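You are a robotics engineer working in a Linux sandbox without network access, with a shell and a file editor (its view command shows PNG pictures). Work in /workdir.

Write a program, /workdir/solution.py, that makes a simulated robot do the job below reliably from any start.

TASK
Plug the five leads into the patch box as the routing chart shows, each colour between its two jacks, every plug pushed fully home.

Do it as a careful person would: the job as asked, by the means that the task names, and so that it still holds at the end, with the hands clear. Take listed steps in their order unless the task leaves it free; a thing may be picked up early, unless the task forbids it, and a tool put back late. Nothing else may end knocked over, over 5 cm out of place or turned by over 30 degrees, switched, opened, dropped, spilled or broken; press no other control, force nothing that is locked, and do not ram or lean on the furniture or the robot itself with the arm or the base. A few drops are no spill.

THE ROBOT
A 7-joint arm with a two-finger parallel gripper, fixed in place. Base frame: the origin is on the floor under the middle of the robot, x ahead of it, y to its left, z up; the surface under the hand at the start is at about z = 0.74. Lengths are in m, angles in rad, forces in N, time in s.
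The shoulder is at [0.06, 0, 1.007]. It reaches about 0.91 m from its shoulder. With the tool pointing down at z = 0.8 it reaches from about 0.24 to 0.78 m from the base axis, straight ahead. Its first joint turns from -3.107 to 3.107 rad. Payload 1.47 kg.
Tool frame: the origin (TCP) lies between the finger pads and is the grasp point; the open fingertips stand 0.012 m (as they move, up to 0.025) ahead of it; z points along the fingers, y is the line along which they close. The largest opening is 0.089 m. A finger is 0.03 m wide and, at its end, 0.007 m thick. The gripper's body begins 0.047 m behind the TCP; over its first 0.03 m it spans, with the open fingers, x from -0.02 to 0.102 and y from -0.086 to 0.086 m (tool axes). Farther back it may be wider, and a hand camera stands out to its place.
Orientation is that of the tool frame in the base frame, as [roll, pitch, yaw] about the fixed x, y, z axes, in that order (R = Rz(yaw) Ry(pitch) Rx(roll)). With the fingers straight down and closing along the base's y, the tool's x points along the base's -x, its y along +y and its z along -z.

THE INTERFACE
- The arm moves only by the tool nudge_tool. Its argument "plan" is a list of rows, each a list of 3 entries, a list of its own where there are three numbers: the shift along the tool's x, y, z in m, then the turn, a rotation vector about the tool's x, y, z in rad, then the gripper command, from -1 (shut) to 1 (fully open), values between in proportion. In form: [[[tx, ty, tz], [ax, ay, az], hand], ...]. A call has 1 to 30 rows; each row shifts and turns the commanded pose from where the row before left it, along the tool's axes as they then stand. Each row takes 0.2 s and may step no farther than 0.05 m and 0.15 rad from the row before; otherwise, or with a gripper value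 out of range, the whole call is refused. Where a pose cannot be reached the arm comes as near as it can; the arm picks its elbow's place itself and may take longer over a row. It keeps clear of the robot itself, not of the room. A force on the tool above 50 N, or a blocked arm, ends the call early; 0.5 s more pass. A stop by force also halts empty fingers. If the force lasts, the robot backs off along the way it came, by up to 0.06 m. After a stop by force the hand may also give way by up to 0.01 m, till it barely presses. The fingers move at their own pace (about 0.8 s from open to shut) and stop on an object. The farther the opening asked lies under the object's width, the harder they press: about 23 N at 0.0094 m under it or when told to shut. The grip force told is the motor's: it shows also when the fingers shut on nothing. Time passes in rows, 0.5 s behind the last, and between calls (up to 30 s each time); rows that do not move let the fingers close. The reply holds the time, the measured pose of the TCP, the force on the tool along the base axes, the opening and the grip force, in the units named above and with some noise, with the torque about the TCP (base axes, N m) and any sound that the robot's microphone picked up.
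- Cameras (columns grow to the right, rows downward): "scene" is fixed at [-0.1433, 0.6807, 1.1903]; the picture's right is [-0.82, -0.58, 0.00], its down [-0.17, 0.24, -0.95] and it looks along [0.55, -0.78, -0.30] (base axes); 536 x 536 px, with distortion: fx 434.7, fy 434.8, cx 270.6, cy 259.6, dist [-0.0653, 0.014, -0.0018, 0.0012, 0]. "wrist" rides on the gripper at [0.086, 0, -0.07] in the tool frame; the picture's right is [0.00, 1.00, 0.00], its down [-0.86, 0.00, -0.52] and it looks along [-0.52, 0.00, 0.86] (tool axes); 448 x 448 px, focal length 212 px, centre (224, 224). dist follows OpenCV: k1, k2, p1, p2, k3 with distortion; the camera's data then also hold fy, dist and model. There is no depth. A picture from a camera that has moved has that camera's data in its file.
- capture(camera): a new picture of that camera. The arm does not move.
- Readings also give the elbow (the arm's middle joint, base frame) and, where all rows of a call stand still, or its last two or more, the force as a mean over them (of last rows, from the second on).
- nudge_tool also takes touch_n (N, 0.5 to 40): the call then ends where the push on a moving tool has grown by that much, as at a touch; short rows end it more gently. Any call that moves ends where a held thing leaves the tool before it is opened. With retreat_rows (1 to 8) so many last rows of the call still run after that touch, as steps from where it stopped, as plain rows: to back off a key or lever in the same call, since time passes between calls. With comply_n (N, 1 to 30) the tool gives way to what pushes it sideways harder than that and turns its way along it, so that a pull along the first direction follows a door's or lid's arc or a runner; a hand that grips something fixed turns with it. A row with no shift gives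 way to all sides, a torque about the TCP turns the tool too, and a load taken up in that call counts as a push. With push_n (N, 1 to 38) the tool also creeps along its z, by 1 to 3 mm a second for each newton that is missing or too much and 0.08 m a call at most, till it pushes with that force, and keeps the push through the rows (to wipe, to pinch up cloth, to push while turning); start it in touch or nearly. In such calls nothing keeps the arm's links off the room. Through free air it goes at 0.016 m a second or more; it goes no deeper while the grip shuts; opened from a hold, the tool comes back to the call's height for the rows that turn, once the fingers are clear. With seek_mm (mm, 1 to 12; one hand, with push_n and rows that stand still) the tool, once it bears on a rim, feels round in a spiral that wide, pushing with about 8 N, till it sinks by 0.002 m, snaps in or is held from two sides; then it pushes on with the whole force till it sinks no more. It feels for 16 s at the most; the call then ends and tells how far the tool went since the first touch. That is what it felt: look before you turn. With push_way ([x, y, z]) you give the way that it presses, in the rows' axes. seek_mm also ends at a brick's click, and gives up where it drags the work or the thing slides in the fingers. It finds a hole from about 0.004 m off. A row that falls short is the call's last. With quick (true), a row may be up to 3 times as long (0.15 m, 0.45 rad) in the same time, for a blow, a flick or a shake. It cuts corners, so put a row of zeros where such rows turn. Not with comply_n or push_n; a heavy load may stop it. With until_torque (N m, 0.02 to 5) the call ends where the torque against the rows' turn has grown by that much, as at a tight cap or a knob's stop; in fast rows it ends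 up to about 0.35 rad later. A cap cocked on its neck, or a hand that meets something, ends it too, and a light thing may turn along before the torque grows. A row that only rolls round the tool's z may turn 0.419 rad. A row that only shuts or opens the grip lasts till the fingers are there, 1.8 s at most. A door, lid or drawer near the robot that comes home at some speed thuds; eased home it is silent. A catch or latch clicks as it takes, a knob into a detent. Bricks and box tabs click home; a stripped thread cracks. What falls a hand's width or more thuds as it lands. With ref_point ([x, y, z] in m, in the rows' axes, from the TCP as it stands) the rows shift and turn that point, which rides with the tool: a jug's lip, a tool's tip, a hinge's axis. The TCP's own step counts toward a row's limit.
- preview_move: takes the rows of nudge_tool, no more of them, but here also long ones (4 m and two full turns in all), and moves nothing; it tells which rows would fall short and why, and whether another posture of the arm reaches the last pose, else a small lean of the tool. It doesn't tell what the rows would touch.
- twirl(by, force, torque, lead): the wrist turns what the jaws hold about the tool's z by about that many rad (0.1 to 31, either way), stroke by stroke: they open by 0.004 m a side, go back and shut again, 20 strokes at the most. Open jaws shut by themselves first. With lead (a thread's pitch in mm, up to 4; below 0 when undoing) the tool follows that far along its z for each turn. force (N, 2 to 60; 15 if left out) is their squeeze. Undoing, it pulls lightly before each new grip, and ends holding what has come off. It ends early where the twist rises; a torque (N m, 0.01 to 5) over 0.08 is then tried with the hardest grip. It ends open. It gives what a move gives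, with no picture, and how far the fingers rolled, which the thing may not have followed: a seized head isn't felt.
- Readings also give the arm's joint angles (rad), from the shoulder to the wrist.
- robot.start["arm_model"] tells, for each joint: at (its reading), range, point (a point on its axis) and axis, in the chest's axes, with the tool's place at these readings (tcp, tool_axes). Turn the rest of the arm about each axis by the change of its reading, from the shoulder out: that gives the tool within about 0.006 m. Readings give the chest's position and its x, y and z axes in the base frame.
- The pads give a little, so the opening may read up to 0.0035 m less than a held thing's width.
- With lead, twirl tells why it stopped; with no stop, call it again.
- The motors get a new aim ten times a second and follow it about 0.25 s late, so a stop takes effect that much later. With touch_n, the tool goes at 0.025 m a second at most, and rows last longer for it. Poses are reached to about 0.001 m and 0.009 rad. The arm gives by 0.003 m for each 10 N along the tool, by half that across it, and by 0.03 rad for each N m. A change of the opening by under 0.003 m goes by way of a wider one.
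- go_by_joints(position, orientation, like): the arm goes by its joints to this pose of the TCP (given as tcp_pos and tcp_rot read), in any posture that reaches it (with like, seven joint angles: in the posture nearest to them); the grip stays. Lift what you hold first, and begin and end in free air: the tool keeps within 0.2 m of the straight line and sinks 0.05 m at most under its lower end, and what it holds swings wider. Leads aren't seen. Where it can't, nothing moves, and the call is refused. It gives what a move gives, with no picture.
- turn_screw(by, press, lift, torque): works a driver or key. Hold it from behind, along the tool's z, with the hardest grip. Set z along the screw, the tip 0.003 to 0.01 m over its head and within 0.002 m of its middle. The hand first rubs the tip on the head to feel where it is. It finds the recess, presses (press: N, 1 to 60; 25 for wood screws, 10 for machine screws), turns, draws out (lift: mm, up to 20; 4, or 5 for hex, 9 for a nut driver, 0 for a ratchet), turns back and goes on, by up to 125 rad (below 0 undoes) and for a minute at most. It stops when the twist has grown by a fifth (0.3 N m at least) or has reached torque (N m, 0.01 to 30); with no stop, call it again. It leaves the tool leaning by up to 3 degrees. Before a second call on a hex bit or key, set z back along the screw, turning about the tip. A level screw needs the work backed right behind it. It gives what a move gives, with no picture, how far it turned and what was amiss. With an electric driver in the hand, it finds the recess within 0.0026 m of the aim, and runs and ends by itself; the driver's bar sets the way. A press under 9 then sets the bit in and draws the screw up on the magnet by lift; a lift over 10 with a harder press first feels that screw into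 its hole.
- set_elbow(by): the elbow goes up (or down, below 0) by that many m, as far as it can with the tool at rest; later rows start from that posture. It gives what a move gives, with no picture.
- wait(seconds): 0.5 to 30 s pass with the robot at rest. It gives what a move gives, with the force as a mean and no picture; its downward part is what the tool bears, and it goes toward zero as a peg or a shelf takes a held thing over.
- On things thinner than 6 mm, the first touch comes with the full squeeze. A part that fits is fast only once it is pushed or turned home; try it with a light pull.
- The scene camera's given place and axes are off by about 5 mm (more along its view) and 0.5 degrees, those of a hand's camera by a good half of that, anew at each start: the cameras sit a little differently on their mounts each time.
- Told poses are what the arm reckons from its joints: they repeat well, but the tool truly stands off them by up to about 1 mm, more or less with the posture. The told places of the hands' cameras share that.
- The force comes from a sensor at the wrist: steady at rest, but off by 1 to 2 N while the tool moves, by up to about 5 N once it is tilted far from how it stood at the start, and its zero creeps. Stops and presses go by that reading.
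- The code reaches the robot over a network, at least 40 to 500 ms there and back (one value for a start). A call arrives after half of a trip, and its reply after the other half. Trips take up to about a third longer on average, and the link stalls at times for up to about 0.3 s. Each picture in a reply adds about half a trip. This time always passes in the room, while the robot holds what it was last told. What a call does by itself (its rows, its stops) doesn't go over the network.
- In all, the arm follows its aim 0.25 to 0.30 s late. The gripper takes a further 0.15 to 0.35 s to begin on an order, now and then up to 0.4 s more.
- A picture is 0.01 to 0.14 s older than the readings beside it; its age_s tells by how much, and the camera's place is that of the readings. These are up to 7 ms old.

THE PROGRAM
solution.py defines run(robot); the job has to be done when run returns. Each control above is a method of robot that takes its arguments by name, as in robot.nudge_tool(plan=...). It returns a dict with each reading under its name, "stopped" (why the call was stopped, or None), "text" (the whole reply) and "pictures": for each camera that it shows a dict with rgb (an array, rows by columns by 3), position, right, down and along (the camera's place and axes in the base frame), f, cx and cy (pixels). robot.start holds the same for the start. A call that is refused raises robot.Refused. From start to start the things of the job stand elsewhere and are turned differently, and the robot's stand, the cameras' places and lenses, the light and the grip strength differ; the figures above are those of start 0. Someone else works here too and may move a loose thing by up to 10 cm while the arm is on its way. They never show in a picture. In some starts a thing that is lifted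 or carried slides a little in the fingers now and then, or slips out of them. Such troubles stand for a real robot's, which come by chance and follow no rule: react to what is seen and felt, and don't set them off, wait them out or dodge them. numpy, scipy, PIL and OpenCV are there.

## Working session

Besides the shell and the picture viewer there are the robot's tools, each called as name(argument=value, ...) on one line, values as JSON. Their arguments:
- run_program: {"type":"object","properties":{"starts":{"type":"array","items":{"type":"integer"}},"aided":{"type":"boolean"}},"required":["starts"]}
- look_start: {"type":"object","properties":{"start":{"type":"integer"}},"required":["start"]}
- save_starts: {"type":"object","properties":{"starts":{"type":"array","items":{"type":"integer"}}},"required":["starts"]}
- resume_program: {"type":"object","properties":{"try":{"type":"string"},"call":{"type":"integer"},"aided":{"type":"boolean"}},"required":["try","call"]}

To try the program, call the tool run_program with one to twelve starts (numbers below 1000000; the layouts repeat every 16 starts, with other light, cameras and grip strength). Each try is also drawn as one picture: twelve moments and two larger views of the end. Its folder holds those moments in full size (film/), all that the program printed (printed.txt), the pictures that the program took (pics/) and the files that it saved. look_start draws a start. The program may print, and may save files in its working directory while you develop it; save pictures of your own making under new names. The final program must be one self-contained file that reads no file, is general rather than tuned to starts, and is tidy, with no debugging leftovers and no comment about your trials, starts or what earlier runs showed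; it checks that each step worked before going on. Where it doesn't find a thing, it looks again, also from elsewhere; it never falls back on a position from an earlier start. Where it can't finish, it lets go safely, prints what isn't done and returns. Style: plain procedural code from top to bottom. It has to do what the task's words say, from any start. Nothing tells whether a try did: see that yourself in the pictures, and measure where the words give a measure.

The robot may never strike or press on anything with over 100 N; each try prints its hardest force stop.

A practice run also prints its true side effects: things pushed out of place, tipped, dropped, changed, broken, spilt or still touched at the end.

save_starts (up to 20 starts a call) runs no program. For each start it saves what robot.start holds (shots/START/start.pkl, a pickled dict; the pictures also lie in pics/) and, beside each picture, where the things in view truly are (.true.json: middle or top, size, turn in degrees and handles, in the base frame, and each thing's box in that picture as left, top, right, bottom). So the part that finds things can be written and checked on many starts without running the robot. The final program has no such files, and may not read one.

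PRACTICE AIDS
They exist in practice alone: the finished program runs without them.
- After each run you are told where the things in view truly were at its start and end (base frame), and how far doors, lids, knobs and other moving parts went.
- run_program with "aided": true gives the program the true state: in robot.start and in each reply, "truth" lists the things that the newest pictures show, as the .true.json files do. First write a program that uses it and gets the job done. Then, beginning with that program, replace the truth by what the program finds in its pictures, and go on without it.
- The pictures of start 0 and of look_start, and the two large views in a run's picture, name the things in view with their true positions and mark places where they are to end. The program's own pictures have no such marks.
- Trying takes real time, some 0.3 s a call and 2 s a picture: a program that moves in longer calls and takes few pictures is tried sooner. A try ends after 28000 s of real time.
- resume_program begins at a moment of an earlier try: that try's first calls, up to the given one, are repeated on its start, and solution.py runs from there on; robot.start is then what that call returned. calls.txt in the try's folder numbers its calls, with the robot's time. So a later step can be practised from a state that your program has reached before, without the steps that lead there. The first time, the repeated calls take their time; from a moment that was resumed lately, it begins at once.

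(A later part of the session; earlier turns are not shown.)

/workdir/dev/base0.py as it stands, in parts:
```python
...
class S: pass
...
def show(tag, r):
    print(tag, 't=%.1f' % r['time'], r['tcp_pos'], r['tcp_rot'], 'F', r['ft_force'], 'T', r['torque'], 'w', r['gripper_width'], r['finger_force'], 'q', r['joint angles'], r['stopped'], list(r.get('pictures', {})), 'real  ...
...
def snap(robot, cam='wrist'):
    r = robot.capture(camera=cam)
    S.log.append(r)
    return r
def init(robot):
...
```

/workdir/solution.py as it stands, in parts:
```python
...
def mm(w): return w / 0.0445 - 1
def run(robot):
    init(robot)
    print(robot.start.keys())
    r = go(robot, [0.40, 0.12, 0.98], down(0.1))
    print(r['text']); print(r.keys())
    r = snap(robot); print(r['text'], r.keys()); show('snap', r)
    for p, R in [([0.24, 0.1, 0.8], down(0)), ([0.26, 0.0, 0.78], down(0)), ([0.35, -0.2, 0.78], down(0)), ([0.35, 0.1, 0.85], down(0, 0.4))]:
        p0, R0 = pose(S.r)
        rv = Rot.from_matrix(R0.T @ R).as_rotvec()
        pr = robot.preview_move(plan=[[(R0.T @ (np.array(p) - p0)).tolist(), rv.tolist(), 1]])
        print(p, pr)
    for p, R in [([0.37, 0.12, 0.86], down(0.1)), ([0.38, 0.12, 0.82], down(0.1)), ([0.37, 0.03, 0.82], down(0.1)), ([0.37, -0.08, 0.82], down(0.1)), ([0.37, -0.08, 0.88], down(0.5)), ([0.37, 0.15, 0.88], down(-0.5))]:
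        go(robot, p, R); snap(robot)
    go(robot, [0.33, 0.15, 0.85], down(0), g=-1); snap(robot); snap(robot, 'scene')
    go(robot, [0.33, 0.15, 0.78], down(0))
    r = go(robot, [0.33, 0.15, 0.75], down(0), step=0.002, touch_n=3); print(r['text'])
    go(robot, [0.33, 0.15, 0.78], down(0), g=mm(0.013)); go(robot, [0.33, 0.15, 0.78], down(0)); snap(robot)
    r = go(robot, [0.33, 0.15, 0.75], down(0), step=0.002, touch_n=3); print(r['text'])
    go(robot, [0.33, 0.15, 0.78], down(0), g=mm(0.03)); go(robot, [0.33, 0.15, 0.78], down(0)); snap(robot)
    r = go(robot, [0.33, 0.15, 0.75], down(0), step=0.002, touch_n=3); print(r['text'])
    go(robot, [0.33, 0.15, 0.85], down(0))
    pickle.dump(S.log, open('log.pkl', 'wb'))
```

run_program(starts=[2], aided=true)

```text
start 2: the program crashed; ended at 2 s after 2 calls; force stops 0; side effects: none; picture: runs/003_start2/film.png
truly, at the start (base frame, m): blue lead middle [0.545, -0.397, 0.742]; blue plug middle [0.524, -0.258, 0.746], turned -1.0 degrees; blue plug middle [0.564, -0.256, 0.746], turned 0.0 degrees; orange lead middle [0.311, -0.297, 0.742]; orange plug middle [0.296, -0.155, 0.746], turned -177.0 degrees; orange plug middle [0.336, -0.156, 0.746], turned -147.0 degrees; green lead middle [0.672, -0.374, 0.742]; green plug middle [0.681, -0.231, 0.746], turned -19.0 degrees; green plug middle [0.72, -0.239, 0.746], turned 177.0 degrees; red lead middle [0.396, -0.373, 0.742]; red plug middle [0.374, -0.231, 0.746], turned -5.0 degrees; red plug middle [0.414, -0.23, 0.746], turned -153.0 degrees; yellow lead middle [0.483, -0.395, 0.742]; yellow plug middle [0.45, -0.255, 0.746], turned -166.0 degrees; yellow plug middle [0.49, -0.251, 0.746], turned -118.0 degrees; patch box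 middle [0.538, 0.041, 0.792], turned -83.0 degrees
truly, at the end (base frame, m): blue lead middle [0.545, -0.397, 0.742]; blue plug middle [0.524, -0.258, 0.746], turned -1.0 degrees; blue plug middle [0.564, -0.256, 0.746], turned 0.0 degrees; orange lead middle [0.311, -0.297, 0.742]; orange plug middle [0.296, -0.155, 0.746], turned -177.0 degrees; orange plug middle [0.336, -0.156, 0.746], turned -147.0 degrees; green lead middle [0.672, -0.374, 0.742]; green plug middle [0.681, -0.231, 0.746], turned -19.0 degrees; green plug middle [0.72, -0.239, 0.746], turned 177.0 degrees; red lead middle [0.396, -0.373, 0.742]; red plug middle [0.374, -0.231, 0.746], turned -5.0 degrees; red plug middle [0.414, -0.23, 0.746], turned -153.0 degrees; yellow lead middle [0.483, -0.395, 0.742]; yellow plug middle [0.45, -0.255, 0.746], turned -166.0 degrees; yellow plug middle [0.49, -0.251, 0.746], turned -118.0 degrees; patch box middle [0.538, 0.041, 0.792], turned -83.0 degrees
dict_keys(['stopped', 'text', 'time', 'tcp_pos', 'tcp_rot', 'ft_force', 'torque', 'gripper_width', 'finger_force', 'joint angles', 'elbow', 'chest position', 'chest axes', 'truth', 'pictures', 'arm_model'])
go t=1.4 [0.4001, 0.1194, 0.9799] [-3.14, 0.002, -3.046] F [0.3, -0.1, -0.1] T [0.02, 0.06, 0.0] w 0.0888 0.1 q [1.478, -0.703, -0.93, 2.342, -0.569, 1.314, -2.395] None [] real 0.9
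time: 1.4
tcp_pos: [0.4001, 0.1194, 0.9799]
tcp_rot: [-3.14, 0.002, -3.046]
ft_force: [0.3, -0.1, -0.1]
torque: [0.02, 0.06, 0.0]
gripper_width: 0.0888
finger_force: 0.1
joint angles: [1.478, -0.703, -0.93, 2.342, -0.569, 1.314, -2.395]
elbow: [0.0871, -0.1689, 1.251]
joints allow a turn about the tool's z of: [5.934, -1.222]
chest position: [-0.0, -0.0001, 1.0069]
chest axes: [[1.0, 0.0, 0.0], [0.0, 1.0, 0.0], [0.0, 0.0, 1.0]]
dict_keys(['stopped', 'text', 'time', 'tcp_pos', 'tcp_rot', 'ft_force', 'torque', 'gripper_width', 'finger_force', 'joint angles', 'elbow', "joints allow a turn about the tool's z of", 'chest position', 'chest axes', 'truth', 'pictures'])
taken dict_keys(['stopped', 'text', 'taken', 'truth', 'pictures'])
Traceback (most recent call last):
  File "solution.py", line 42, in run
    r = snap(robot); print(r['text'], r.keys()); show('snap', r)
                                                 ~~~~^^^^^^^^^^^
  File "solution.py", line 20, in show
    print(tag, 't=%.1f' % r['time'], r['tcp_pos'], r['tcp_rot'], 'F', r['ft_force'], 'T', r['torque'], 'w', r['gripper_width'], r['finger_force'], 'q', r['joint angles'], r['stopped'], list(r.get('pictures', {})), 'real %.1f' % (time.time() - S.t0), flush=True)
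                          ~^^^^^^^^
KeyError: 'time'
```

```bash
cd /workdir; python3 - <<'EOF'
s=open('dev/base0.py').read()
s=s.replace("    S.log.append(r)\n","    r['reading'] = {k: v for k, v in S.r.items() if k != 'pictures'}\n    S.log.append(r)\n")
open('dev/base0.py','w').write(s)
t=open('solution.py').read()
t=s+t[t.index('def run(robot)'):].replace("; show('snap', r)","").replace("print(r['text']); print(r.keys())","").replace("print(r['text'])\n","pass\n")
open('solution.py','w').write(t)
EOF
```

```text
(no output)
```

run_program(starts=[2], aided=true)

```text
start 2: the program ran to its end; ended at 28 s after 32 calls; force stops 0; side effects: none; picture: runs/004_start2/film.png
truly, at the start (base frame, m): blue lead middle [0.545, -0.397, 0.742]; blue plug middle [0.524, -0.258, 0.746], turned -1.0 degrees; blue plug middle [0.564, -0.256, 0.746], turned 0.0 degrees; orange lead middle [0.311, -0.297, 0.742]; orange plug middle [0.296, -0.155, 0.746], turned -177.0 degrees; orange plug middle [0.336, -0.156, 0.746], turned -147.0 degrees; green lead middle [0.672, -0.374, 0.742]; green plug middle [0.681, -0.231, 0.746], turned -19.0 degrees; green plug middle [0.72, -0.239, 0.746], turned 177.0 degrees; red lead middle [0.396, -0.373, 0.742]; red plug middle [0.374, -0.231, 0.746], turned -5.0 degrees; red plug middle [0.414, -0.23, 0.746], turned -153.0 degrees; yellow lead middle [0.483, -0.395, 0.742]; yellow plug middle [0.45, -0.255, 0.746], turned -166.0 degrees; yellow plug middle [0.49, -0.251, 0.746], turned -118.0 degrees; patch box middle [0.538, 0.041, 0.792], turned -83.0 degrees
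truly, at the end (base frame, m): blue lead middle [0.545, -0.397, 0.742]; blue plug middle [0.524, -0.258, 0.746], turned -1.0 degrees; blue plug middle [0.564, -0.256, 0.746], turned 0.0 degrees; orange lead middle [0.311, -0.297, 0.742]; orange plug middle [0.296, -0.155, 0.746], turned -177.0 degrees; orange plug middle [0.336, -0.156, 0.746], turned -147.0 degrees; green lead middle [0.672, -0.374, 0.742]; green plug middle [0.681, -0.231, 0.746], turned -19.0 degrees; green plug middle [0.72, -0.239, 0.746], turned 177.0 degrees; red lead middle [0.396, -0.373, 0.742]; red plug middle [0.374, -0.231, 0.746], turned -5.0 degrees; red plug middle [0.414, -0.23, 0.746], turned -153.0 degrees; yellow lead middle [0.483, -0.395, 0.742]; yellow plug middle [0.45, -0.255, 0.746], turned -166.0 degrees; yellow plug middle [0.49, -0.251, 0.746], turned -118.0 degrees; patch box middle [0.538, 0.041, 0.792], turned -83.0 degrees
182, 2.594, -1.037, 1.417, -3.065] None [] real 8.8
go t=11.2 [0.372, 0.1514, 0.8799] [-3.135, 0.002, 2.635] F [0.6, 0.8, -0.4] T [-0.1, 0.07, -0.01] w 0.0888 0.0 q [1.585, -0.613, -1.094, 2.562, -0.654, 1.005, -1.665] None [] real 10.8
go t=12.7 [0.33, 0.149, 0.8496] [3.14, 0.002, -3.135] F [0.1, -0.1, -0.2] T [0.01, 0.01, 0.0] w 0.0 19.6 q [1.588, -0.75, -1.117, 2.714, -0.819, 0.997, -2.019] None [] real 12.9
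go t=14.1 [0.3293, 0.1497, 0.7799] [-3.14, -0.005, 3.136] F [0.4, -0.4, 0.0] T [0.05, 0.06, 0.0] w 0.0 20.0 q [1.808, -0.545, -1.457, 2.751, -0.929, 0.698, -1.967] None [] real 15.2
go t=16.7 [0.3303, 0.1507, 0.7646] [-3.142, -0.002, 3.136] F [0.1, -0.3, 0.5] T [0.04, 0.0, 0.01] w 0.0 19.8 q [1.913, -0.497, -1.583, 2.749, -0.958, 0.62, -1.95] stopped in row 10: the force on the tool changed by as much as was asked; the commanded pose now lies on the row's line, as far along as the tool got [] real 16.6
go t=18.0 [0.3301, 0.1493, 0.7803] [3.133, 0.002, -3.138] F [0.1, -0.1, -0.3] T [0.02, 0.02, 0.0] w 0.0127 0.0 q [1.789, -0.545, -1.45, 2.758, -0.935, 0.682, -1.979] None [] real 17.4
go t=18.9 [0.3295, 0.15, 0.7792] [-3.138, 0.005, -3.138] F [0.1, -0.1, 0.1] T [0.02, 0.02, -0.01] w 0.0127 0.1 q [1.806, -0.531, -1.454, 2.756, -0.934, 0.682, -1.969] None [] real 18.4
go t=21.5 [0.3296, 0.1503, 0.7653] [-3.138, 0.004, -3.138] F [-0.3, 0.0, 0.3] T [0.02, 0.0, 0.0] w 0.0127 0.0 q [1.899, -0.487, -1.566, 2.754, -0.956, 0.616, -1.955] stopped in row 9: the force on the tool changed by as much as was asked; the commanded pose now lies on the row's line, as far along as the tool got [] real 19.8
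go t=22.9 [0.3306, 0.1498, 0.7803] [3.14, -0.004, 3.137] F [0.1, 0.0, -0.1] T [0.0, 0.03, 0.0] w 0.03 0.1 q [1.801, -0.534, -1.454, 2.751, -0.916, 0.688, -1.979] None [] real 20.3
go t=23.7 [0.3296, 0.1501, 0.7793] [-3.141, -0.004, -3.138] F [-0.1, 0.0, -0.2] T [0.01, -0.01, 0.0] w 0.03 0.0 q [1.806, -0.532, -1.459, 2.752, -0.92, 0.684, -1.983] None [] real 20.8
go t=26.3 [0.3295, 0.1502, 0.7649] [-3.141, -0.004, -3.138] F [-0.2, 0.0, 0.2] T [0.0, -0.02, 0.01] w 0.03 0.0 q [1.901, -0.489, -1.573, 2.752, -0.944, 0.614, -1.967] stopped in row 9: the force on the tool changed by as much as was asked; the commanded pose now lies on the row's line, as far along as the tool got [] real 22.8
go t=27.6 [0.3296, 0.1497, 0.8506] [-3.138, 0.005, 3.137] F [-0.2, -0.2, -0.2] T [0.04, -0.03, 0.01] w 0.03 0.1 q [1.567, -0.723, -1.091, 2.717, -0.792, 0.979, -2.021] None [] real 23.4
```

```bash
cd /workdir; ls runs/004_start2 runs/004_start2/pics; head -c 5000 runs/004_start2/printed.txt; cat runs/004_start2/calls.txt | head -8
cat > dev/mont.py <<'EOF'
import sys,cv2,numpy as np
def mont(files,out,cols=3,scale=1.0,crop=None,label=True):
    ims=[]
    for f in files:
        im=cv2.imread(f) if isinstance(f,str) else f
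        if crop: im=im[crop[1]:crop[3],crop[0]:crop[2]]
        im=cv2.resize(im,None,fx=scale,fy=scale,interpolation=cv2.INTER_CUBIC if scale>=1 else cv2.INTER_AREA)
        if isinstance(f,str) and label: cv2.putText(im,f.split('/')[-1][:-4],(3,14),0,0.45,(255,255,255),1)
        ims.append(im)
    h=max(i.shape[0] for i in ims);w=max(i.shape[1] for i in ims)
    ims=[cv2.copyMakeBorder(i,0,h-i.shape[0],0,w-i.shape[1],0) for i in ims]
    while len(ims)%cols: ims.append(ims[0]*0)
    cv2.imwrite(out,np.vstack([np.hstack(ims[r:r+cols]) for r in range(0,len(ims),cols)]))
if __name__=='__main__':
    mont(sys.argv[4:],sys.argv[1],int(sys.argv[2]),float(sys.argv[3]))
EOF
python3 dev/mont.py v/a.png 3 1.0 $(ls runs/004_start2/pics/*wrist.png | tail -9)
```

```text
runs/004_start2:
calls.txt
film
film.png
log.pkl
pics
printed.txt
solution.py

runs/004_start2/pics:
000_scene.json
000_scene.png
000_wrist.json
000_wrist.png
002_wrist.json
002_wrist.png
008_wrist.json
008_wrist.png
010_wrist.json
010_wrist.png
013_wrist.json
013_wrist.png
015_wrist.json
015_wrist.png
017_wrist.json
017_wrist.png
020_wrist.json
020_wrist.png
022_wrist.json
022_wrist.png
023_scene.json
023_scene.png
029_wrist.json
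029_wrist.png
034_wrist.json
034_wrist.png
dict_keys(['stopped', 'text', 'time', 'tcp_pos', 'tcp_rot', 'ft_force', 'torque', 'gripper_width', 'finger_force', 'joint angles', 'elbow', 'chest position', 'chest axes', 'truth', 'pictures', 'arm_model'])
go t=1.4 [0.4001, 0.1194, 0.9799] [-3.14, 0.002, -3.046] F [0.3, -0.1, -0.1] T [0.02, 0.06, 0.0] w 0.0888 0.1 q [1.478, -0.703, -0.93, 2.342, -0.569, 1.314, -2.395] None [] real 0.9
taken dict_keys(['stopped', 'text', 'taken', 'truth', 'pictures', 'reading'])
[0.24, 0.1, 0.8] {'stopped': None, 'text': 'every row is in reach', 'every row is in reach': '', 'truth': [{'name': 'blue lead', 'centre': [0.545, -0.397, 0.742], 'corners': [[0.526, -0.297, 0.746], [0.524, -0.482, 0.742], [0.566, -0.478, 0.742], [0.566, -0.295, 0.746]], 'top_z': 0.746}, {'name': 'blue plug', 'centre': [0.524, -0.258, 0.746], 'size': [0.013, 0.013, 0.082], 'yaw': -1.0, 'tilt': 90, 'foot_top_z': [0.74, 0.753]}, {'name': 'blue plug', 'centre': [0.564, -0.256, 0.746], 'size': [0.013, 0.013, 0.082], 'yaw': 0.0, 'tilt': 90, 'foot_top_z': [0.74, 0.753]}, {'name': 'orange lead', 'centre': [0.311, -0.297, 0.742], 'corners': [[0.293, -0.381, 0.742], [0.323, -0.384, 0.742], [0.334, -0.195, 0.746], [0.294, -0.194, 0.746]], 'top_z': 0.746}, {'name': 'orange plug', 'centre': [0.296, -0.155, 0.746], 'size': [0.013, 0.013, 0.082], 'yaw': -177.0, 'tilt': 90, 'foot_top_z': [0.74, 0.753]}, {'name': 'orange plug', 'centre': [0.336, -0.156, 0.746], 'size': [0.013, 0.013, 0.082], 'yaw': -147.0, 'tilt': 90, 'foot_top_z': [0.74, 0.753]}, {'name': 'green lead', 'centre': [0.672, -0.374, 0.742], 'corners': [[0.637, -0.457, 0.742], [0.673, -0.459, 0.742], [0.712, -0.277, 0.746], [0.673, -0.269, 0.746]], 'top_z': 0.746}, {'name': 'green plug', 'centre': [0.681, -0.231, 0.746], 'size':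 [0.013, 0.013, 0.082], 'yaw': -19.0, 'tilt': 90, 'foot_top_z': [0.74, 0.753]}, {'name': 'green plug', 'centre': [0.72, -0.239, 0.746], 'size': [0.013, 0.013, 0.082], 'yaw': 177.0, 'tilt': 90, 'foot_top_z': [0.74, 0.753]}, {'name': 'red lead', 'centre': [0.396, -0.373, 0.742], 'corners': [[0.375, -0.27, 0.746], [0.38, -0.461, 0.742], [0.411, -0.463, 0.742], [0.415, -0.269, 0.746]], 'top_z': 0.746}, {'name': 'red plug', 'centre': [0.374, -0.231, 0.746], 'size': [0.013, 0.013, 0.082], 'yaw': -5.0, 'tilt': 90, 'foot_top_z': [0.74, 0.753]}, {'name': 'red plug', 'centre': [0.414, -0.23, 0.746], 'size': [0.013, 0.013, 0.082], 'yaw': -153.0, 'tilt': 90, 'foot_top_z': [0.74, 0.753]}, {'name': 'yellow lead', 'centre': [0.483, -0.395, 0.742], 'corners': [[0.454, -0.294, 0.746], [0.477, -0.48, 0.742], [0.507, -0.479, 0.742], [0.494, -0.29, 0.746]], 'top_z': 0.746}, {'name': 'yellow plug', 'centre': [0.45, -0.255, 0.746], 'size': [0.013, 0.013, 0.082], 'yaw': -166.0, 'tilt': 90, 'foot_top_z': [0.74, 0.753]}, {'name': 'yellow plug', 'centre': [0.49, -0.251, 0.746], 'size': [0.013, 0.013, 0.082], 'yaw': -118.0, 'tilt': 90, 'foot_top_z': [0.74, 0.753]}, {'name': 'patch box', 'centre': [0.538, 0.041, 0.792], 'size': [0.36, 0.2, 0.105], 'yaw': -83.0, 'tilt': 0, 'foot_top_z': [0.74, 0.845]}], 'pictures': {}}
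[0.26, 0.0, 0.78] {'stopped': None, 'text': 'every row is in reach', 'every row is in reach': '', 'truth': [{'name': 'blue lead', 'centre': [0.545, -0.397, 0.742], 'corners': [[0.526, -0.297, 0.746], [0.524, -0.482, 0.742], [0.566, -0.478, 0.742], [0.566, -0.295, 0.746]], 'top_z': 0.746}, {'name': 'blue plug', 'centre': [0.524, -0.258, 0.746], 'size': [0.013, 0.013, 0.082], 'yaw': -1.0, 'tilt': 90, 'foot_top_z': [0.74, 0.753]}, {'name': 'blue plug', 'centre': [0.564, -0.256, 0.746], 'size': [0.013, 0.013, 0.082], 'yaw': 0.0, 'tilt': 90, 'foot_top_z': [0.74, 0.753]}, {'name': 'orange lead', 'centre': [0.311, -0.297, 0.742], 'corners': [[0.293, -0.381, 0.742], [0.323, -0.384, 0.742], [0.334, -0.195, 0.746], [0.294, -0.194, 0.746]], 'top_z': 0.746}, {'name': 'orange plug', 'centre': [0.296, -0.155, 0.746], 'size': [0.013, 0.013, 0.082], 'yaw': -177.0, 'tilt': 90, 'foot_top_z': [0.74, 0.753]}, {'name': 'orange plug', 'centre': [0.336, -0.156, 0.746], 'size': [0.013, 0.013, 0.082], 'yaw': -147.0, 'tilt': 90, 'foot_top_z': [0.74, 0.753]}, {'name': 'green lead', 'centre': [0.672, -0.374, 0.742], 'corners': [[0.637, -0.457, 0.742], [0.673, -0.459, 0.742], [0.712, -0.277, 0.746], [0.673, -0.269, 0.746]], 'top_z': 0.746}, {'name': 'green plug', 'centre': [0.681, -0.231, 0.746], 'size': [0.013, 0.013, 0.082], 'yaw': -19.0, 'tilt': 90, 'foot_top_z': [0.74, 0.753]}, {'name': 'green plug', 'centre': [0.72, -0.239, 0.746], 'size': [0.013, 0.013, 0.082], 'yaw': 177.0, 'tilt': 90, 'foot_top_z': [0.74, 0.753]}, {'name': 'red lead', 'centre': [0.396, -0.373, 0.742], 'corners': [[0.375, -0.27, 0.746], [0.38, -0.461, 0.742], [0.411, -0.463, 0.742], [0.415, -0.269, 0.746]], 'top_z': 0.746}, {'name': 'red plug', 'centre': [0.374, -0.231, 0.746], 'size': [0.013, 0.013, 0.082], 'yaw': -5.0, 'tilt':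 90, 'foot_top_z': [0.74, 0.753]}, {'name': 'red plug', 'centre': [0.414, -0.23, 0.746], 'size': [0.013, 0.013, 0.082], 'y1 1.4 s nudge_tool
2 1.5 s capture
3 1.6 s preview_move
4 1.8 s preview_move
5 1.8 s preview_move
6 1.9 s preview_move
7 3.4 s nudge_tool
8 3.5 s capture
```

View /workdir/v/a.png

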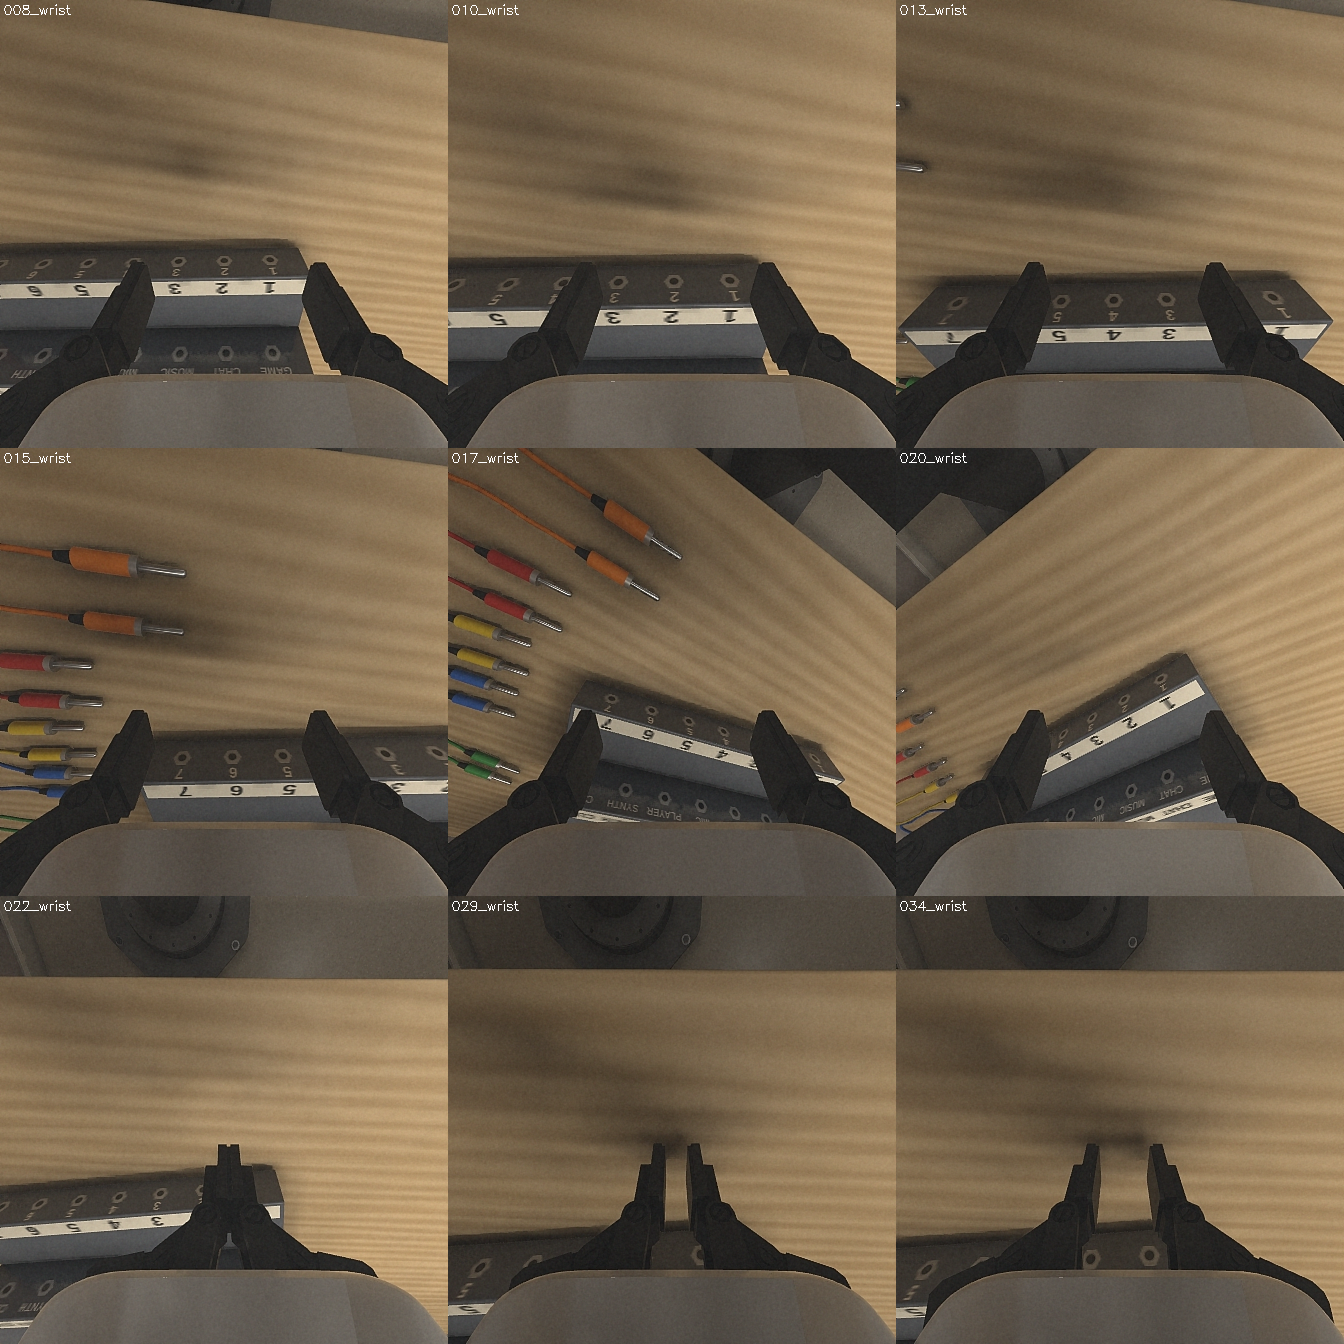

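```bash
cd /workdir; grep '^go' runs/004_start2/printed.txt | head -8 | cut -c1-260; grep -o "^\[0.[0-9]*, [-0-9.]*, [0-9.]*\] {'stopped': None, 'text': '[^']*'" runs/004_start2/printed.txt; python3 - <<'EOF'
import cv2
a=cv2.imread('runs/004_start2/pics/013_wrist.png')[250:380]
b=cv2.imread('runs/004_start2/pics/008_wrist.png')[230:380]
c=cv2.imread('runs/004_start2/pics/015_wrist.png')[80:200]
import numpy as np
cv2.imwrite('v/a.png',cv2.resize(np.vstack([a,b,c]),None,fx=3.4,fy=3.4,interpolation=cv2.INTER_CUBIC))
EOF
```

```text
go t=1.4 [0.4001, 0.1194, 0.9799] [-3.14, 0.002, -3.046] F [0.3, -0.1, -0.1] T [0.02, 0.06, 0.0] w 0.0888 0.1 q [1.478, -0.703, -0.93, 2.342, -0.569, 1.314, -2.395] None [] real 0.9
go t=3.4 [0.3693, 0.1203, 0.86] [-3.141, 0.0, -3.038] F [0.0, 0.0, -0.4] T [0.02, 0.01, 0.0] w 0.0888 0.1 q [1.484, -0.639, -1.117, 2.635, -0.714, 0.956, -2.323] None [] real 3.1
go t=4.5 [0.3804, 0.12, 0.8203] [-3.141, 0.0, -3.037] F [0.1, 0.4, -0.3] T [-0.06, 0.02, 0.01] w 0.0888 0.2 q [1.618, -0.504, -1.319, 2.642, -0.726, 0.78, -2.349] None [] real 4.4
go t=5.9 [0.3693, 0.0298, 0.8188] [3.138, 0.002, -3.039] F [-0.5, -0.3, -0.2] T [0.04, -0.06, 0.01] w 0.0888 0.0 q [1.258, -0.681, -1.257, 2.73, -0.883, 0.88, -2.501] None [] real 5.7
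go t=7.4 [0.369, -0.0796, 0.8206] [3.141, -0.002, -3.047] F [-0.1, 0.1, 0.3] T [-0.02, 0.0, -0.01] w 0.0888 0.0 q [1.005, -0.773, -1.323, 2.686, -0.965, 0.969, -2.777] None [] real 7.3
go t=8.8 [0.3699, -0.0804, 0.8799] [-3.141, 0.0, -2.639] F [-0.4, -0.2, 0.1] T [0.03, -0.04, -0.01] w 0.0888 0.1 q [1.089, -1.166, -1.182, 2.594, -1.037, 1.417, -3.065] None [] real 8.8
go t=11.2 [0.372, 0.1514, 0.8799] [-3.135, 0.002, 2.635] F [0.6, 0.8, -0.4] T [-0.1, 0.07, -0.01] w 0.0888 0.0 q [1.585, -0.613, -1.094, 2.562, -0.654, 1.005, -1.665] None [] real 10.8
go t=12.7 [0.33, 0.149, 0.8496] [3.14, 0.002, -3.135] F [0.1, -0.1, -0.2] T [0.01, 0.01, 0.0] w 0.0 19.6 q [1.588, -0.75, -1.117, 2.714, -0.819, 0.997, -2.019] None [] real 12.9
[0.24, 0.1, 0.8] {'stopped': None, 'text': 'every row is in reach'
[0.26, 0.0, 0.78] {'stopped': None, 'text': 'every row is in reach'
[0.35, -0.2, 0.78] {'stopped': None, 'text': 'every row is in reach'
[0.35, 0.1, 0.85] {'stopped': None, 'text': 'every row is in reach'
```

View /workdir/v/a.png

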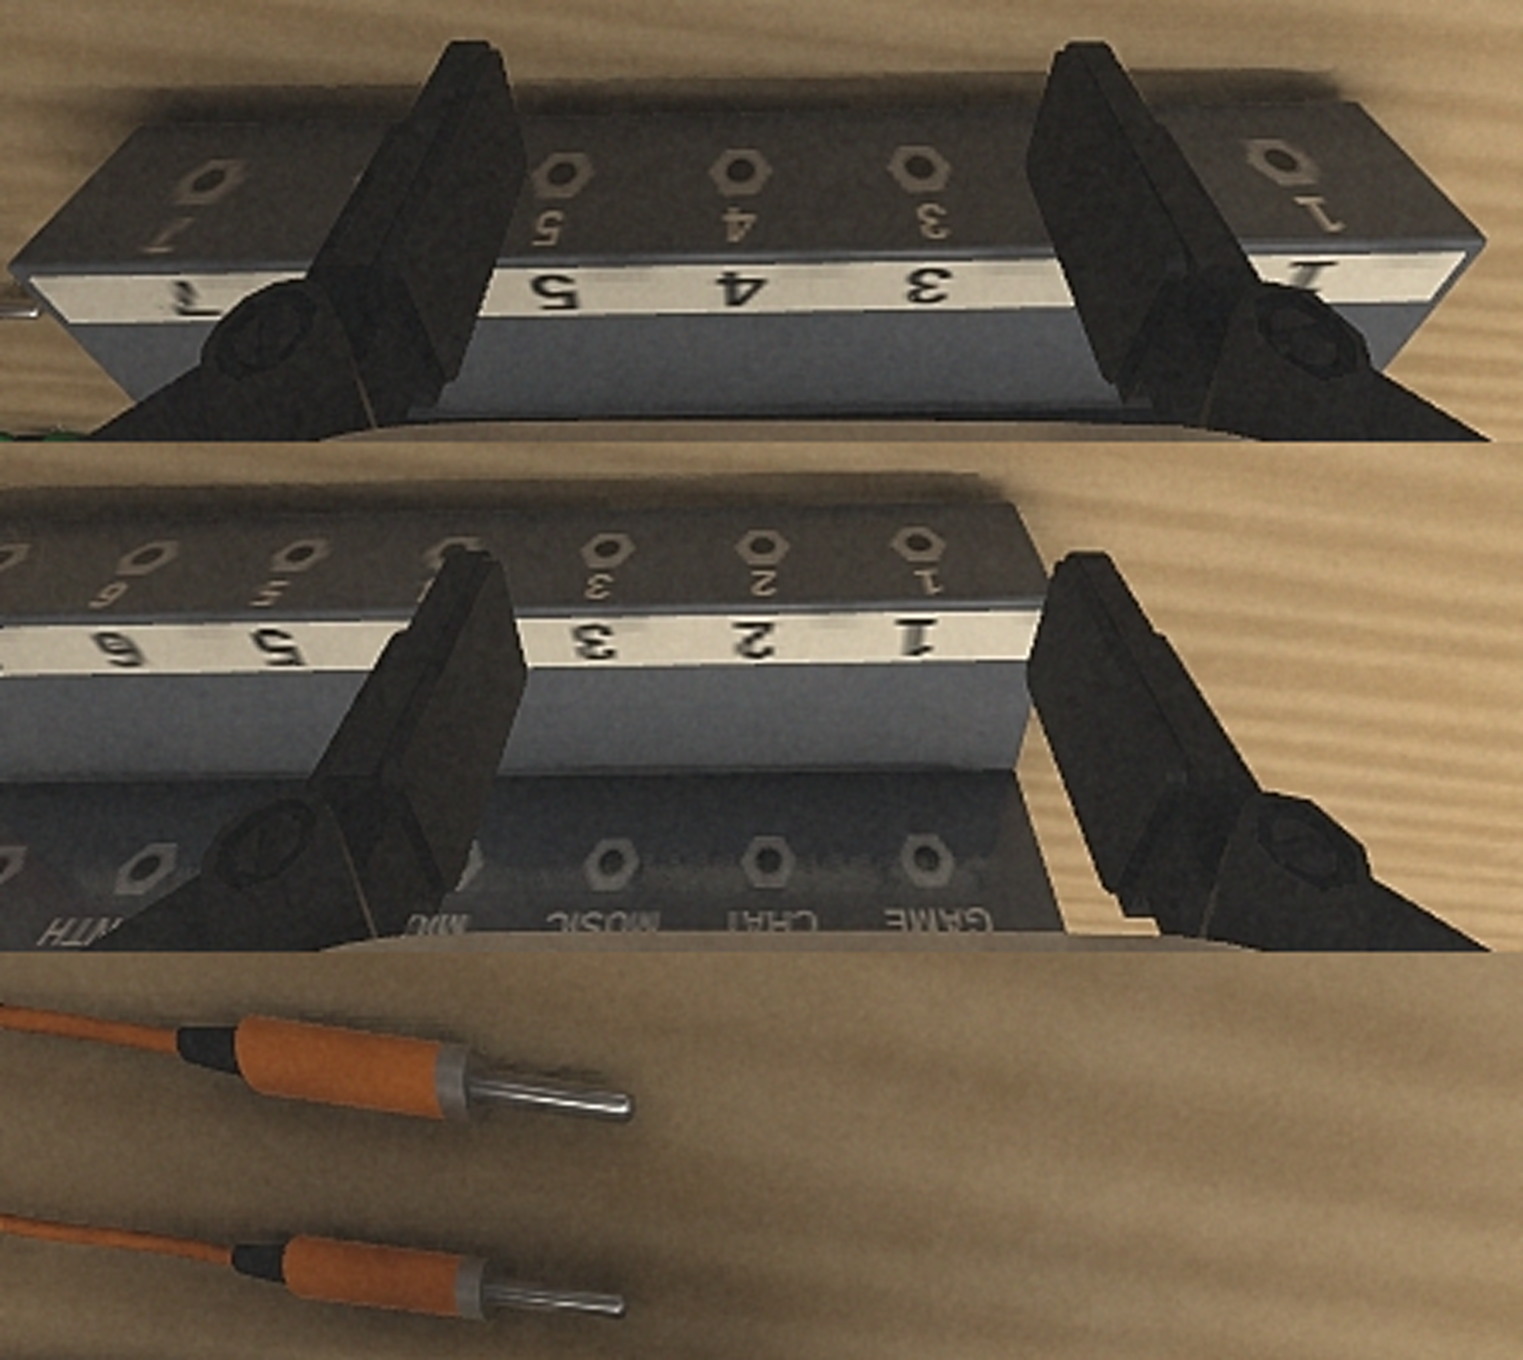

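```bash
cd /workdir; cat > dev/geo.py <<'EOF'
import pickle, numpy as np, cv2
from scipy.spatial.transform import Rotation as Rot
def proj(pic,P):
    d=np.asarray(P)-pic['position']
    z=d@pic['along']
    return np.stack([pic['cx']+pic['f']*(d@pic['right'])/z, pic['cy']+pic['f']*(d@pic['down'])/z],-1)
def rect(pic,o,a,b,na,nb,res):
    i,j=np.meshgrid(np.arange(na),np.arange(nb))
    P=o+i[...,None]*res*a+j[...,None]*res*b
    uv=proj(pic,P).astype(np.float32)
    return cv2.remap(pic['rgb'],uv[...,0],uv[...,1],cv2.INTER_CUBIC)
EOF
python3 - <<'EOF'
import sys; sys.path.insert(0,'dev')
from geo import *
L=pickle.load(open('runs/004_start2/log.pkl','rb'))
psi=np.radians(7); u=np.array([np.cos(psi),np.sin(psi),0]); v=np.array([-u[1],u[0],0]); w=np.array([0,0,1.])
O=np.array([0.538,0.041,0.74])-0.1*u
out=[]
res=0.0003
def grid(im):
    im=np.clip(im*1.6,0,255).astype(np.uint8)
    for k in range(0,im.shape[1],100): im[:6,k]=(255,0,0)
    for k in range(0,im.shape[0]*3,100): im[k//3,:10]=(255,0,0)
    return im
for k in [1,3]:
    pic=L[k]['pictures']['wrist']
    out.append(grid(rect(pic,O+0.21*v+0.06*w,-v,-w,1400,230,res)))
pic=L[1]['pictures']['wrist']
out.append(grid(rect(pic,O+0.08*u+0.21*v+0.11*w,-v,-w,1400,230,res)))
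pic=L[0]['pictures']['wrist']
out.append(grid(rect(pic,O+0.09*u+0.21*v+0.05*w,-v,-u,1400,330,res)))
out.append(grid(rect(pic,O+0.12*u+0.21*v+0.105*w,-v,-u,1400,200,res)))
cv2.imwrite('v/a.png',np.vstack(out)[...,::-1])
for r in L[:3]:
    pic=r['pictures']['wrist']; rd=r['reading']
    R=Rot.from_euler('xyz',rd['tcp_rot']).as_matrix()
    print(pic['position'],R.T@(pic['position']-rd['tcp_pos']),R.T@pic['along'],R.T@pic['right'],pic['age_s'])
EOF
```

```text
[0.3147 0.1118 1.047 ] [ 0.08560113  0.00047874 -0.06727218] [-5.16789873e-01  6.70920717e-04  8.56135309e-01] [ 1.57261555e-04  9.99980412e-01 -6.92935323e-04] 0.044
[0.2843 0.1115 0.9267] [ 8.54543074e-02 -2.71893686e-06 -6.67000101e-02] [-5.16944691e-01  2.49989375e-04  8.56000002e-01] [-5.11049261e-04  1.00000788e+00 -6.92658350e-04] 0.044
[0.2953 0.1113 0.8871] [ 0.08554324  0.00019257 -0.06680013] [-5.16996376e-01  2.30312489e-04  8.56000014e-01] [-1.00334917e-03  9.99959502e-01 -8.92629711e-04] 0.052
```

View /workdir/v/a.png

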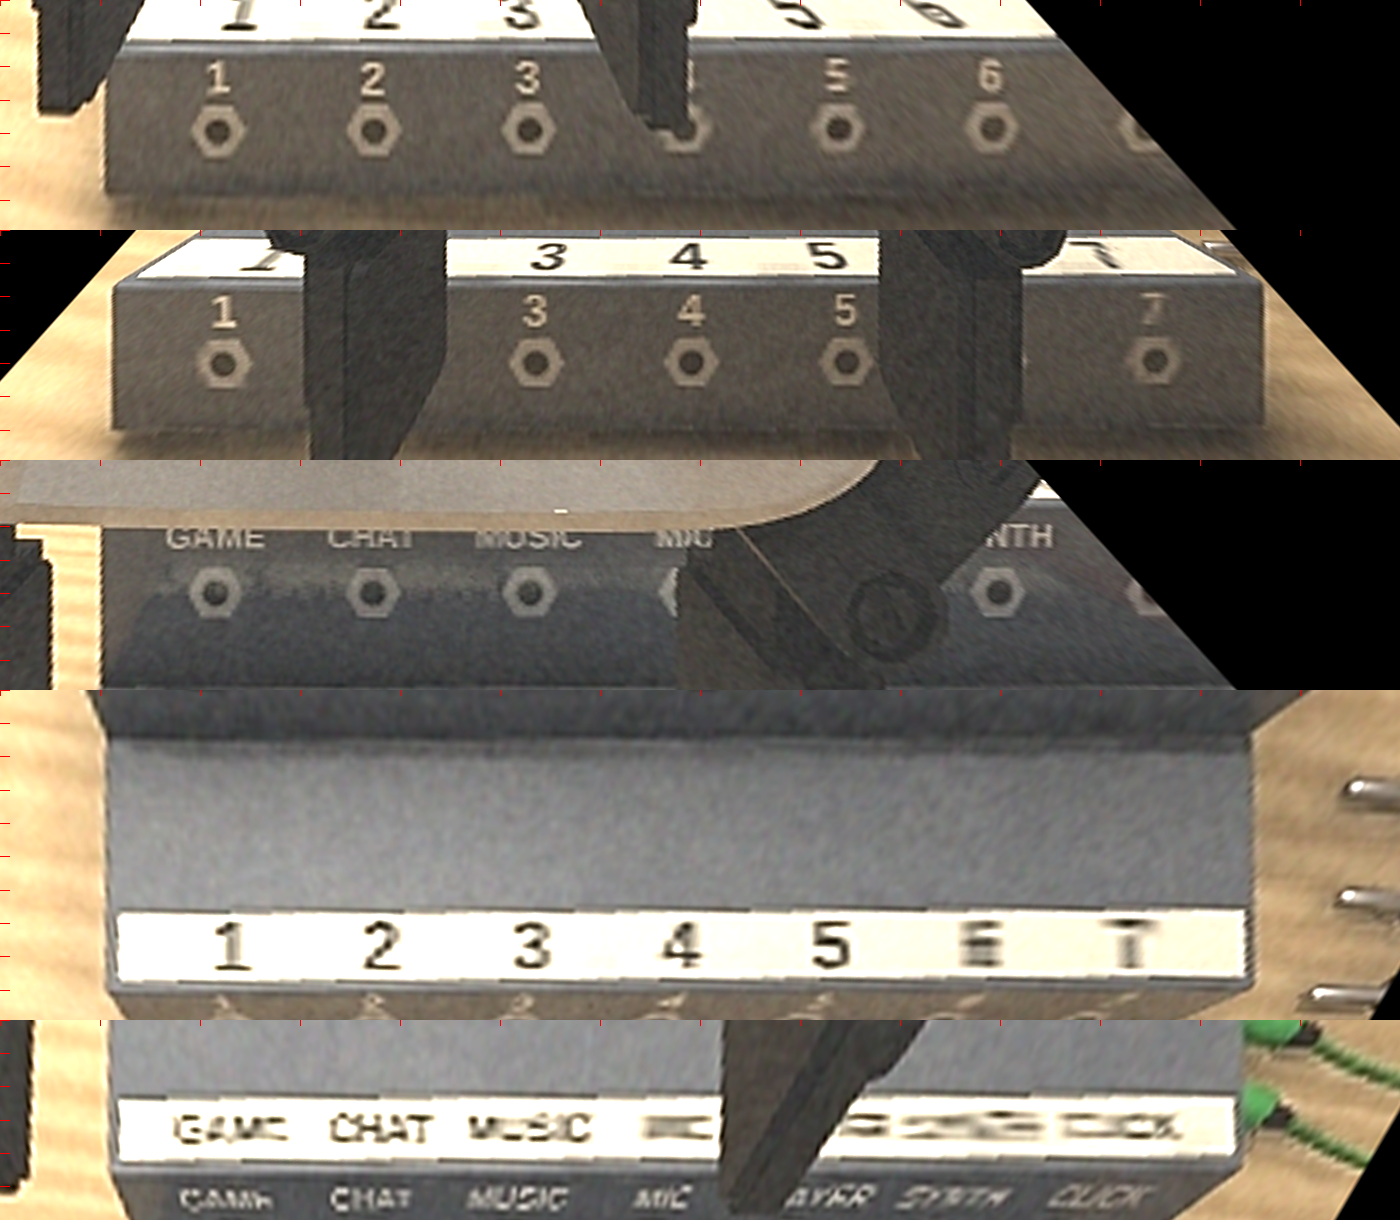

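```bash
cd /workdir; cat >> dev/geo.py <<'EOF'
from scipy.optimize import least_squares
def nut(res=0.0003,n=31):
    k=4; y,x=(np.mgrid[-n*k:(n+1)*k,-n*k:(n+1)*k]-(k-1)/2)*res/k
    hexd=np.max([np.abs(x*np.sin(a)+y*np.cos(a)) for a in (0,np.pi/3,-np.pi/3)],0)
    t=np.where(np.hypot(x,y)<0.0036,-0.8,np.where(hexd<0.0073,1.0,0.0))
    t=cv2.resize(t.astype(np.float32),(2*n+1,2*n+1),interpolation=cv2.INTER_AREA)
    return cv2.GaussianBlur(t,(0,0),0.0005/res)
NUT=nut()
def fix(pic,c):
    A=np.stack([pic['right'],pic['down'],pic['along']],1)
    B=A@Rot.from_rotvec(c[3:6]).as_matrix()
    q=dict(pic); q['position']=pic['position']+A@c[:3]; q['right'],q['down'],q['along']=B.T
    if len(c)>6: q['f']=pic['f']*(1+c[6])
    return q
def find_nut(pic,P,v,w,rad=0.012):
    res=0.0003; m=int(rad/res); n=31+m
    im=rect(pic,P+n*res*v+n*res*w,-v,-w,2*n+1,2*n+1,res).astype(np.float32).mean(2)
    s=cv2.matchTemplate(im,NUT,cv2.TM_CCOEFF_NORMED)
    j,i=np.unravel_index(np.argmax(s),s.shape)
    if not(0<i<2*m and 0<j<2*m): return None,0
    dx=0.5*(s[j,i-1]-s[j,i+1])/(s[j,i-1]-2*s[j,i]+s[j,i+1]); dy=0.5*(s[j-1,i]-s[j+1,i])/(s[j-1,i]-2*s[j,i]+s[j+1,i])
    return P-v*res*(i+dx-m)-w*res*(j+dy-m), s[j,i]
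EOF
cat > dev/ba1.py <<'EOF'
import sys; sys.path.insert(0,'dev')
from geo import *
L=pickle.load(open(sys.argv[1],'rb'))
pics=[r['pictures']['wrist'] for r in L if 'wrist' in r['pictures']]
w=np.array([0,0,1.])
tb=[t for r in L for t in r['truth'] if t['name']=='patch box'][0]
psi=np.radians(tb['yaw']+90)
x=np.array([tb['centre'][0]-0.1*np.cos(psi),tb['centre'][1]-0.1*np.sin(psi),psi,0.0467,0.761,0.08,0.811]+[0]*7)
x0=x.copy()
def jack(x,t,k):
    u=np.array([np.cos(x[2]),np.sin(x[2]),0]); v=np.array([-u[1],u[0],0])
    return np.array([x[0],x[1],0])+v*(3-k)*x[3]+(u*x[5]+w*x[6] if t else w*x[4]),v
for it in range(3):
    obs=[]
    for n,p in enumerate(pics):
        q=fix(p,x[7:])
        for t in (0,1):
            for k in range(7):
                P,v=jack(x,t,k)
                Q,s=find_nut(q,P,v,w,0.012 if it==0 else 0.004)
                if s>0.7: obs.append((n,t,k,proj(q,Q),s))
    def f(x):
        qs=[fix(p,x[7:]) for p in pics]
        return np.concatenate([proj(qs[n],jack(x,t,k)[0])-uv for n,t,k,uv,s in obs]+[x[7:10]/0.003*0.3,x[10:13]/0.005*0.3,[x[13]/float(sys.argv[2])*0.3]])
    r=least_squares(f,x,loss='soft_l1',f_scale=0.5,x_scale=0.001); x=r.x
    sd=np.sqrt(np.diag(np.linalg.inv(r.jac.T@r.jac)))*0.3
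print(len(obs),np.sqrt(np.mean(r.fun**2)),np.round(np.mean([o[4] for o in obs]),2))
print(np.round(x0[:3],4)); print(np.round(x,4)); print(np.round(sd,4))
EOF
python3 dev/ba1.py runs/004_start2/log.pkl 0.00001; python3 dev/ba1.py runs/004_start2/log.pkl 0.05
python3 - <<'EOF'
import pickle,numpy as np
from scipy.spatial.transform import Rotation as Rot
for i in range(16):
    d=pickle.load(open(f'/workdir/shots/{i}/start.pkl','rb')); pic=d['pictures']['wrist']
    R=Rot.from_euler('xyz',d['tcp_rot']).as_matrix()
    print(i,np.round(R.T@(pic['position']-d['tcp_pos']),4),np.round(R.T@pic['along'],3),np.round(R.T@pic['right'],3))
EOF
```

```text
62 0.1654402876776719 0.89
[0.4387 0.0288 0.1222]
[ 4.367e-01  2.980e-02  1.274e-01  4.790e-02  7.586e-01  7.990e-02
  8.105e-01 -1.300e-03 -5.300e-03 -4.700e-03 -4.900e-03  6.000e-04
 -9.000e-04 -0.000e+00]
[0.0002 0.0003 0.001  0.     0.0049 0.0002 0.0049 0.0004 0.0026 0.0041
 0.001  0.0007 0.0007 0.    ]
62 0.16285114647810459 0.89
[0.4387 0.0288 0.1222]
[ 4.366e-01  2.970e-02  1.274e-01  4.790e-02  7.587e-01  7.990e-02
  8.108e-01 -1.300e-03 -5.300e-03 -4.400e-03 -5.000e-03  6.000e-04
 -9.000e-04 -2.300e-03]
[0.0002 0.0003 0.001  0.     0.0047 0.0002 0.0047 0.0004 0.0025 0.004
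 0.001  0.0007 0.0007 0.0022]
0 [ 0.0867 -0.0005 -0.0699] [-0.517 -0.002  0.856] [-0.     1.     0.002]
1 [ 0.0864  0.001  -0.0698] [-0.518  0.001  0.855] [ 0.001  1.    -0.001]
2 [ 0.0856  0.0001 -0.0668] [-0.517 -0.     0.856] [0. 1. 0.]
3 [ 0.0875 -0.0009 -0.0698] [-0.517 -0.001  0.856] [-0.001  1.     0.001]
4 [ 0.0865  0.0014 -0.0696] [-0.518  0.     0.856] [-0.001  1.    -0.001]
5 [ 0.0856  0.0009 -0.0699] [-0.517 -0.002  0.856] [0.    1.    0.003]
6 [ 0.0853  0.0004 -0.0702] [-0.516  0.001  0.856] [ 0.001  1.    -0.   ]
7 [ 0.0865 -0.0008 -0.0698] [-0.517  0.002  0.856] [ 0.001  1.    -0.001]
8 [ 0.0874 -0.0005 -0.0702] [-0.516  0.     0.856] [ 0.  1. -0.]
9 [ 0.0871  0.0009 -0.0701] [-0.518 -0.     0.855] [-0.  1. -0.]
10 [ 0.0852 -0.0009 -0.0698] [-0.518  0.     0.855] [0.001 1.    0.   ]
11 [ 0.0862  0.0013 -0.0703] [-0.516  0.002  0.857] [ 0.     1.    -0.002]
12 [ 0.0869 -0.0005 -0.0702] [-0.516  0.001  0.857] [ 0.001  1.    -0.001]
13 [ 0.0875 -0.0003 -0.0696] [-0.517  0.     0.856] [ 0.  1. -0.]
14 [ 0.0872 -0.0003 -0.0697] [-0.516  0.     0.856] [-0.  1. -0.]
15 [ 0.0869  0.0002 -0.07  ] [-0.517 -0.     0.856] [0.001 1.    0.001]
```

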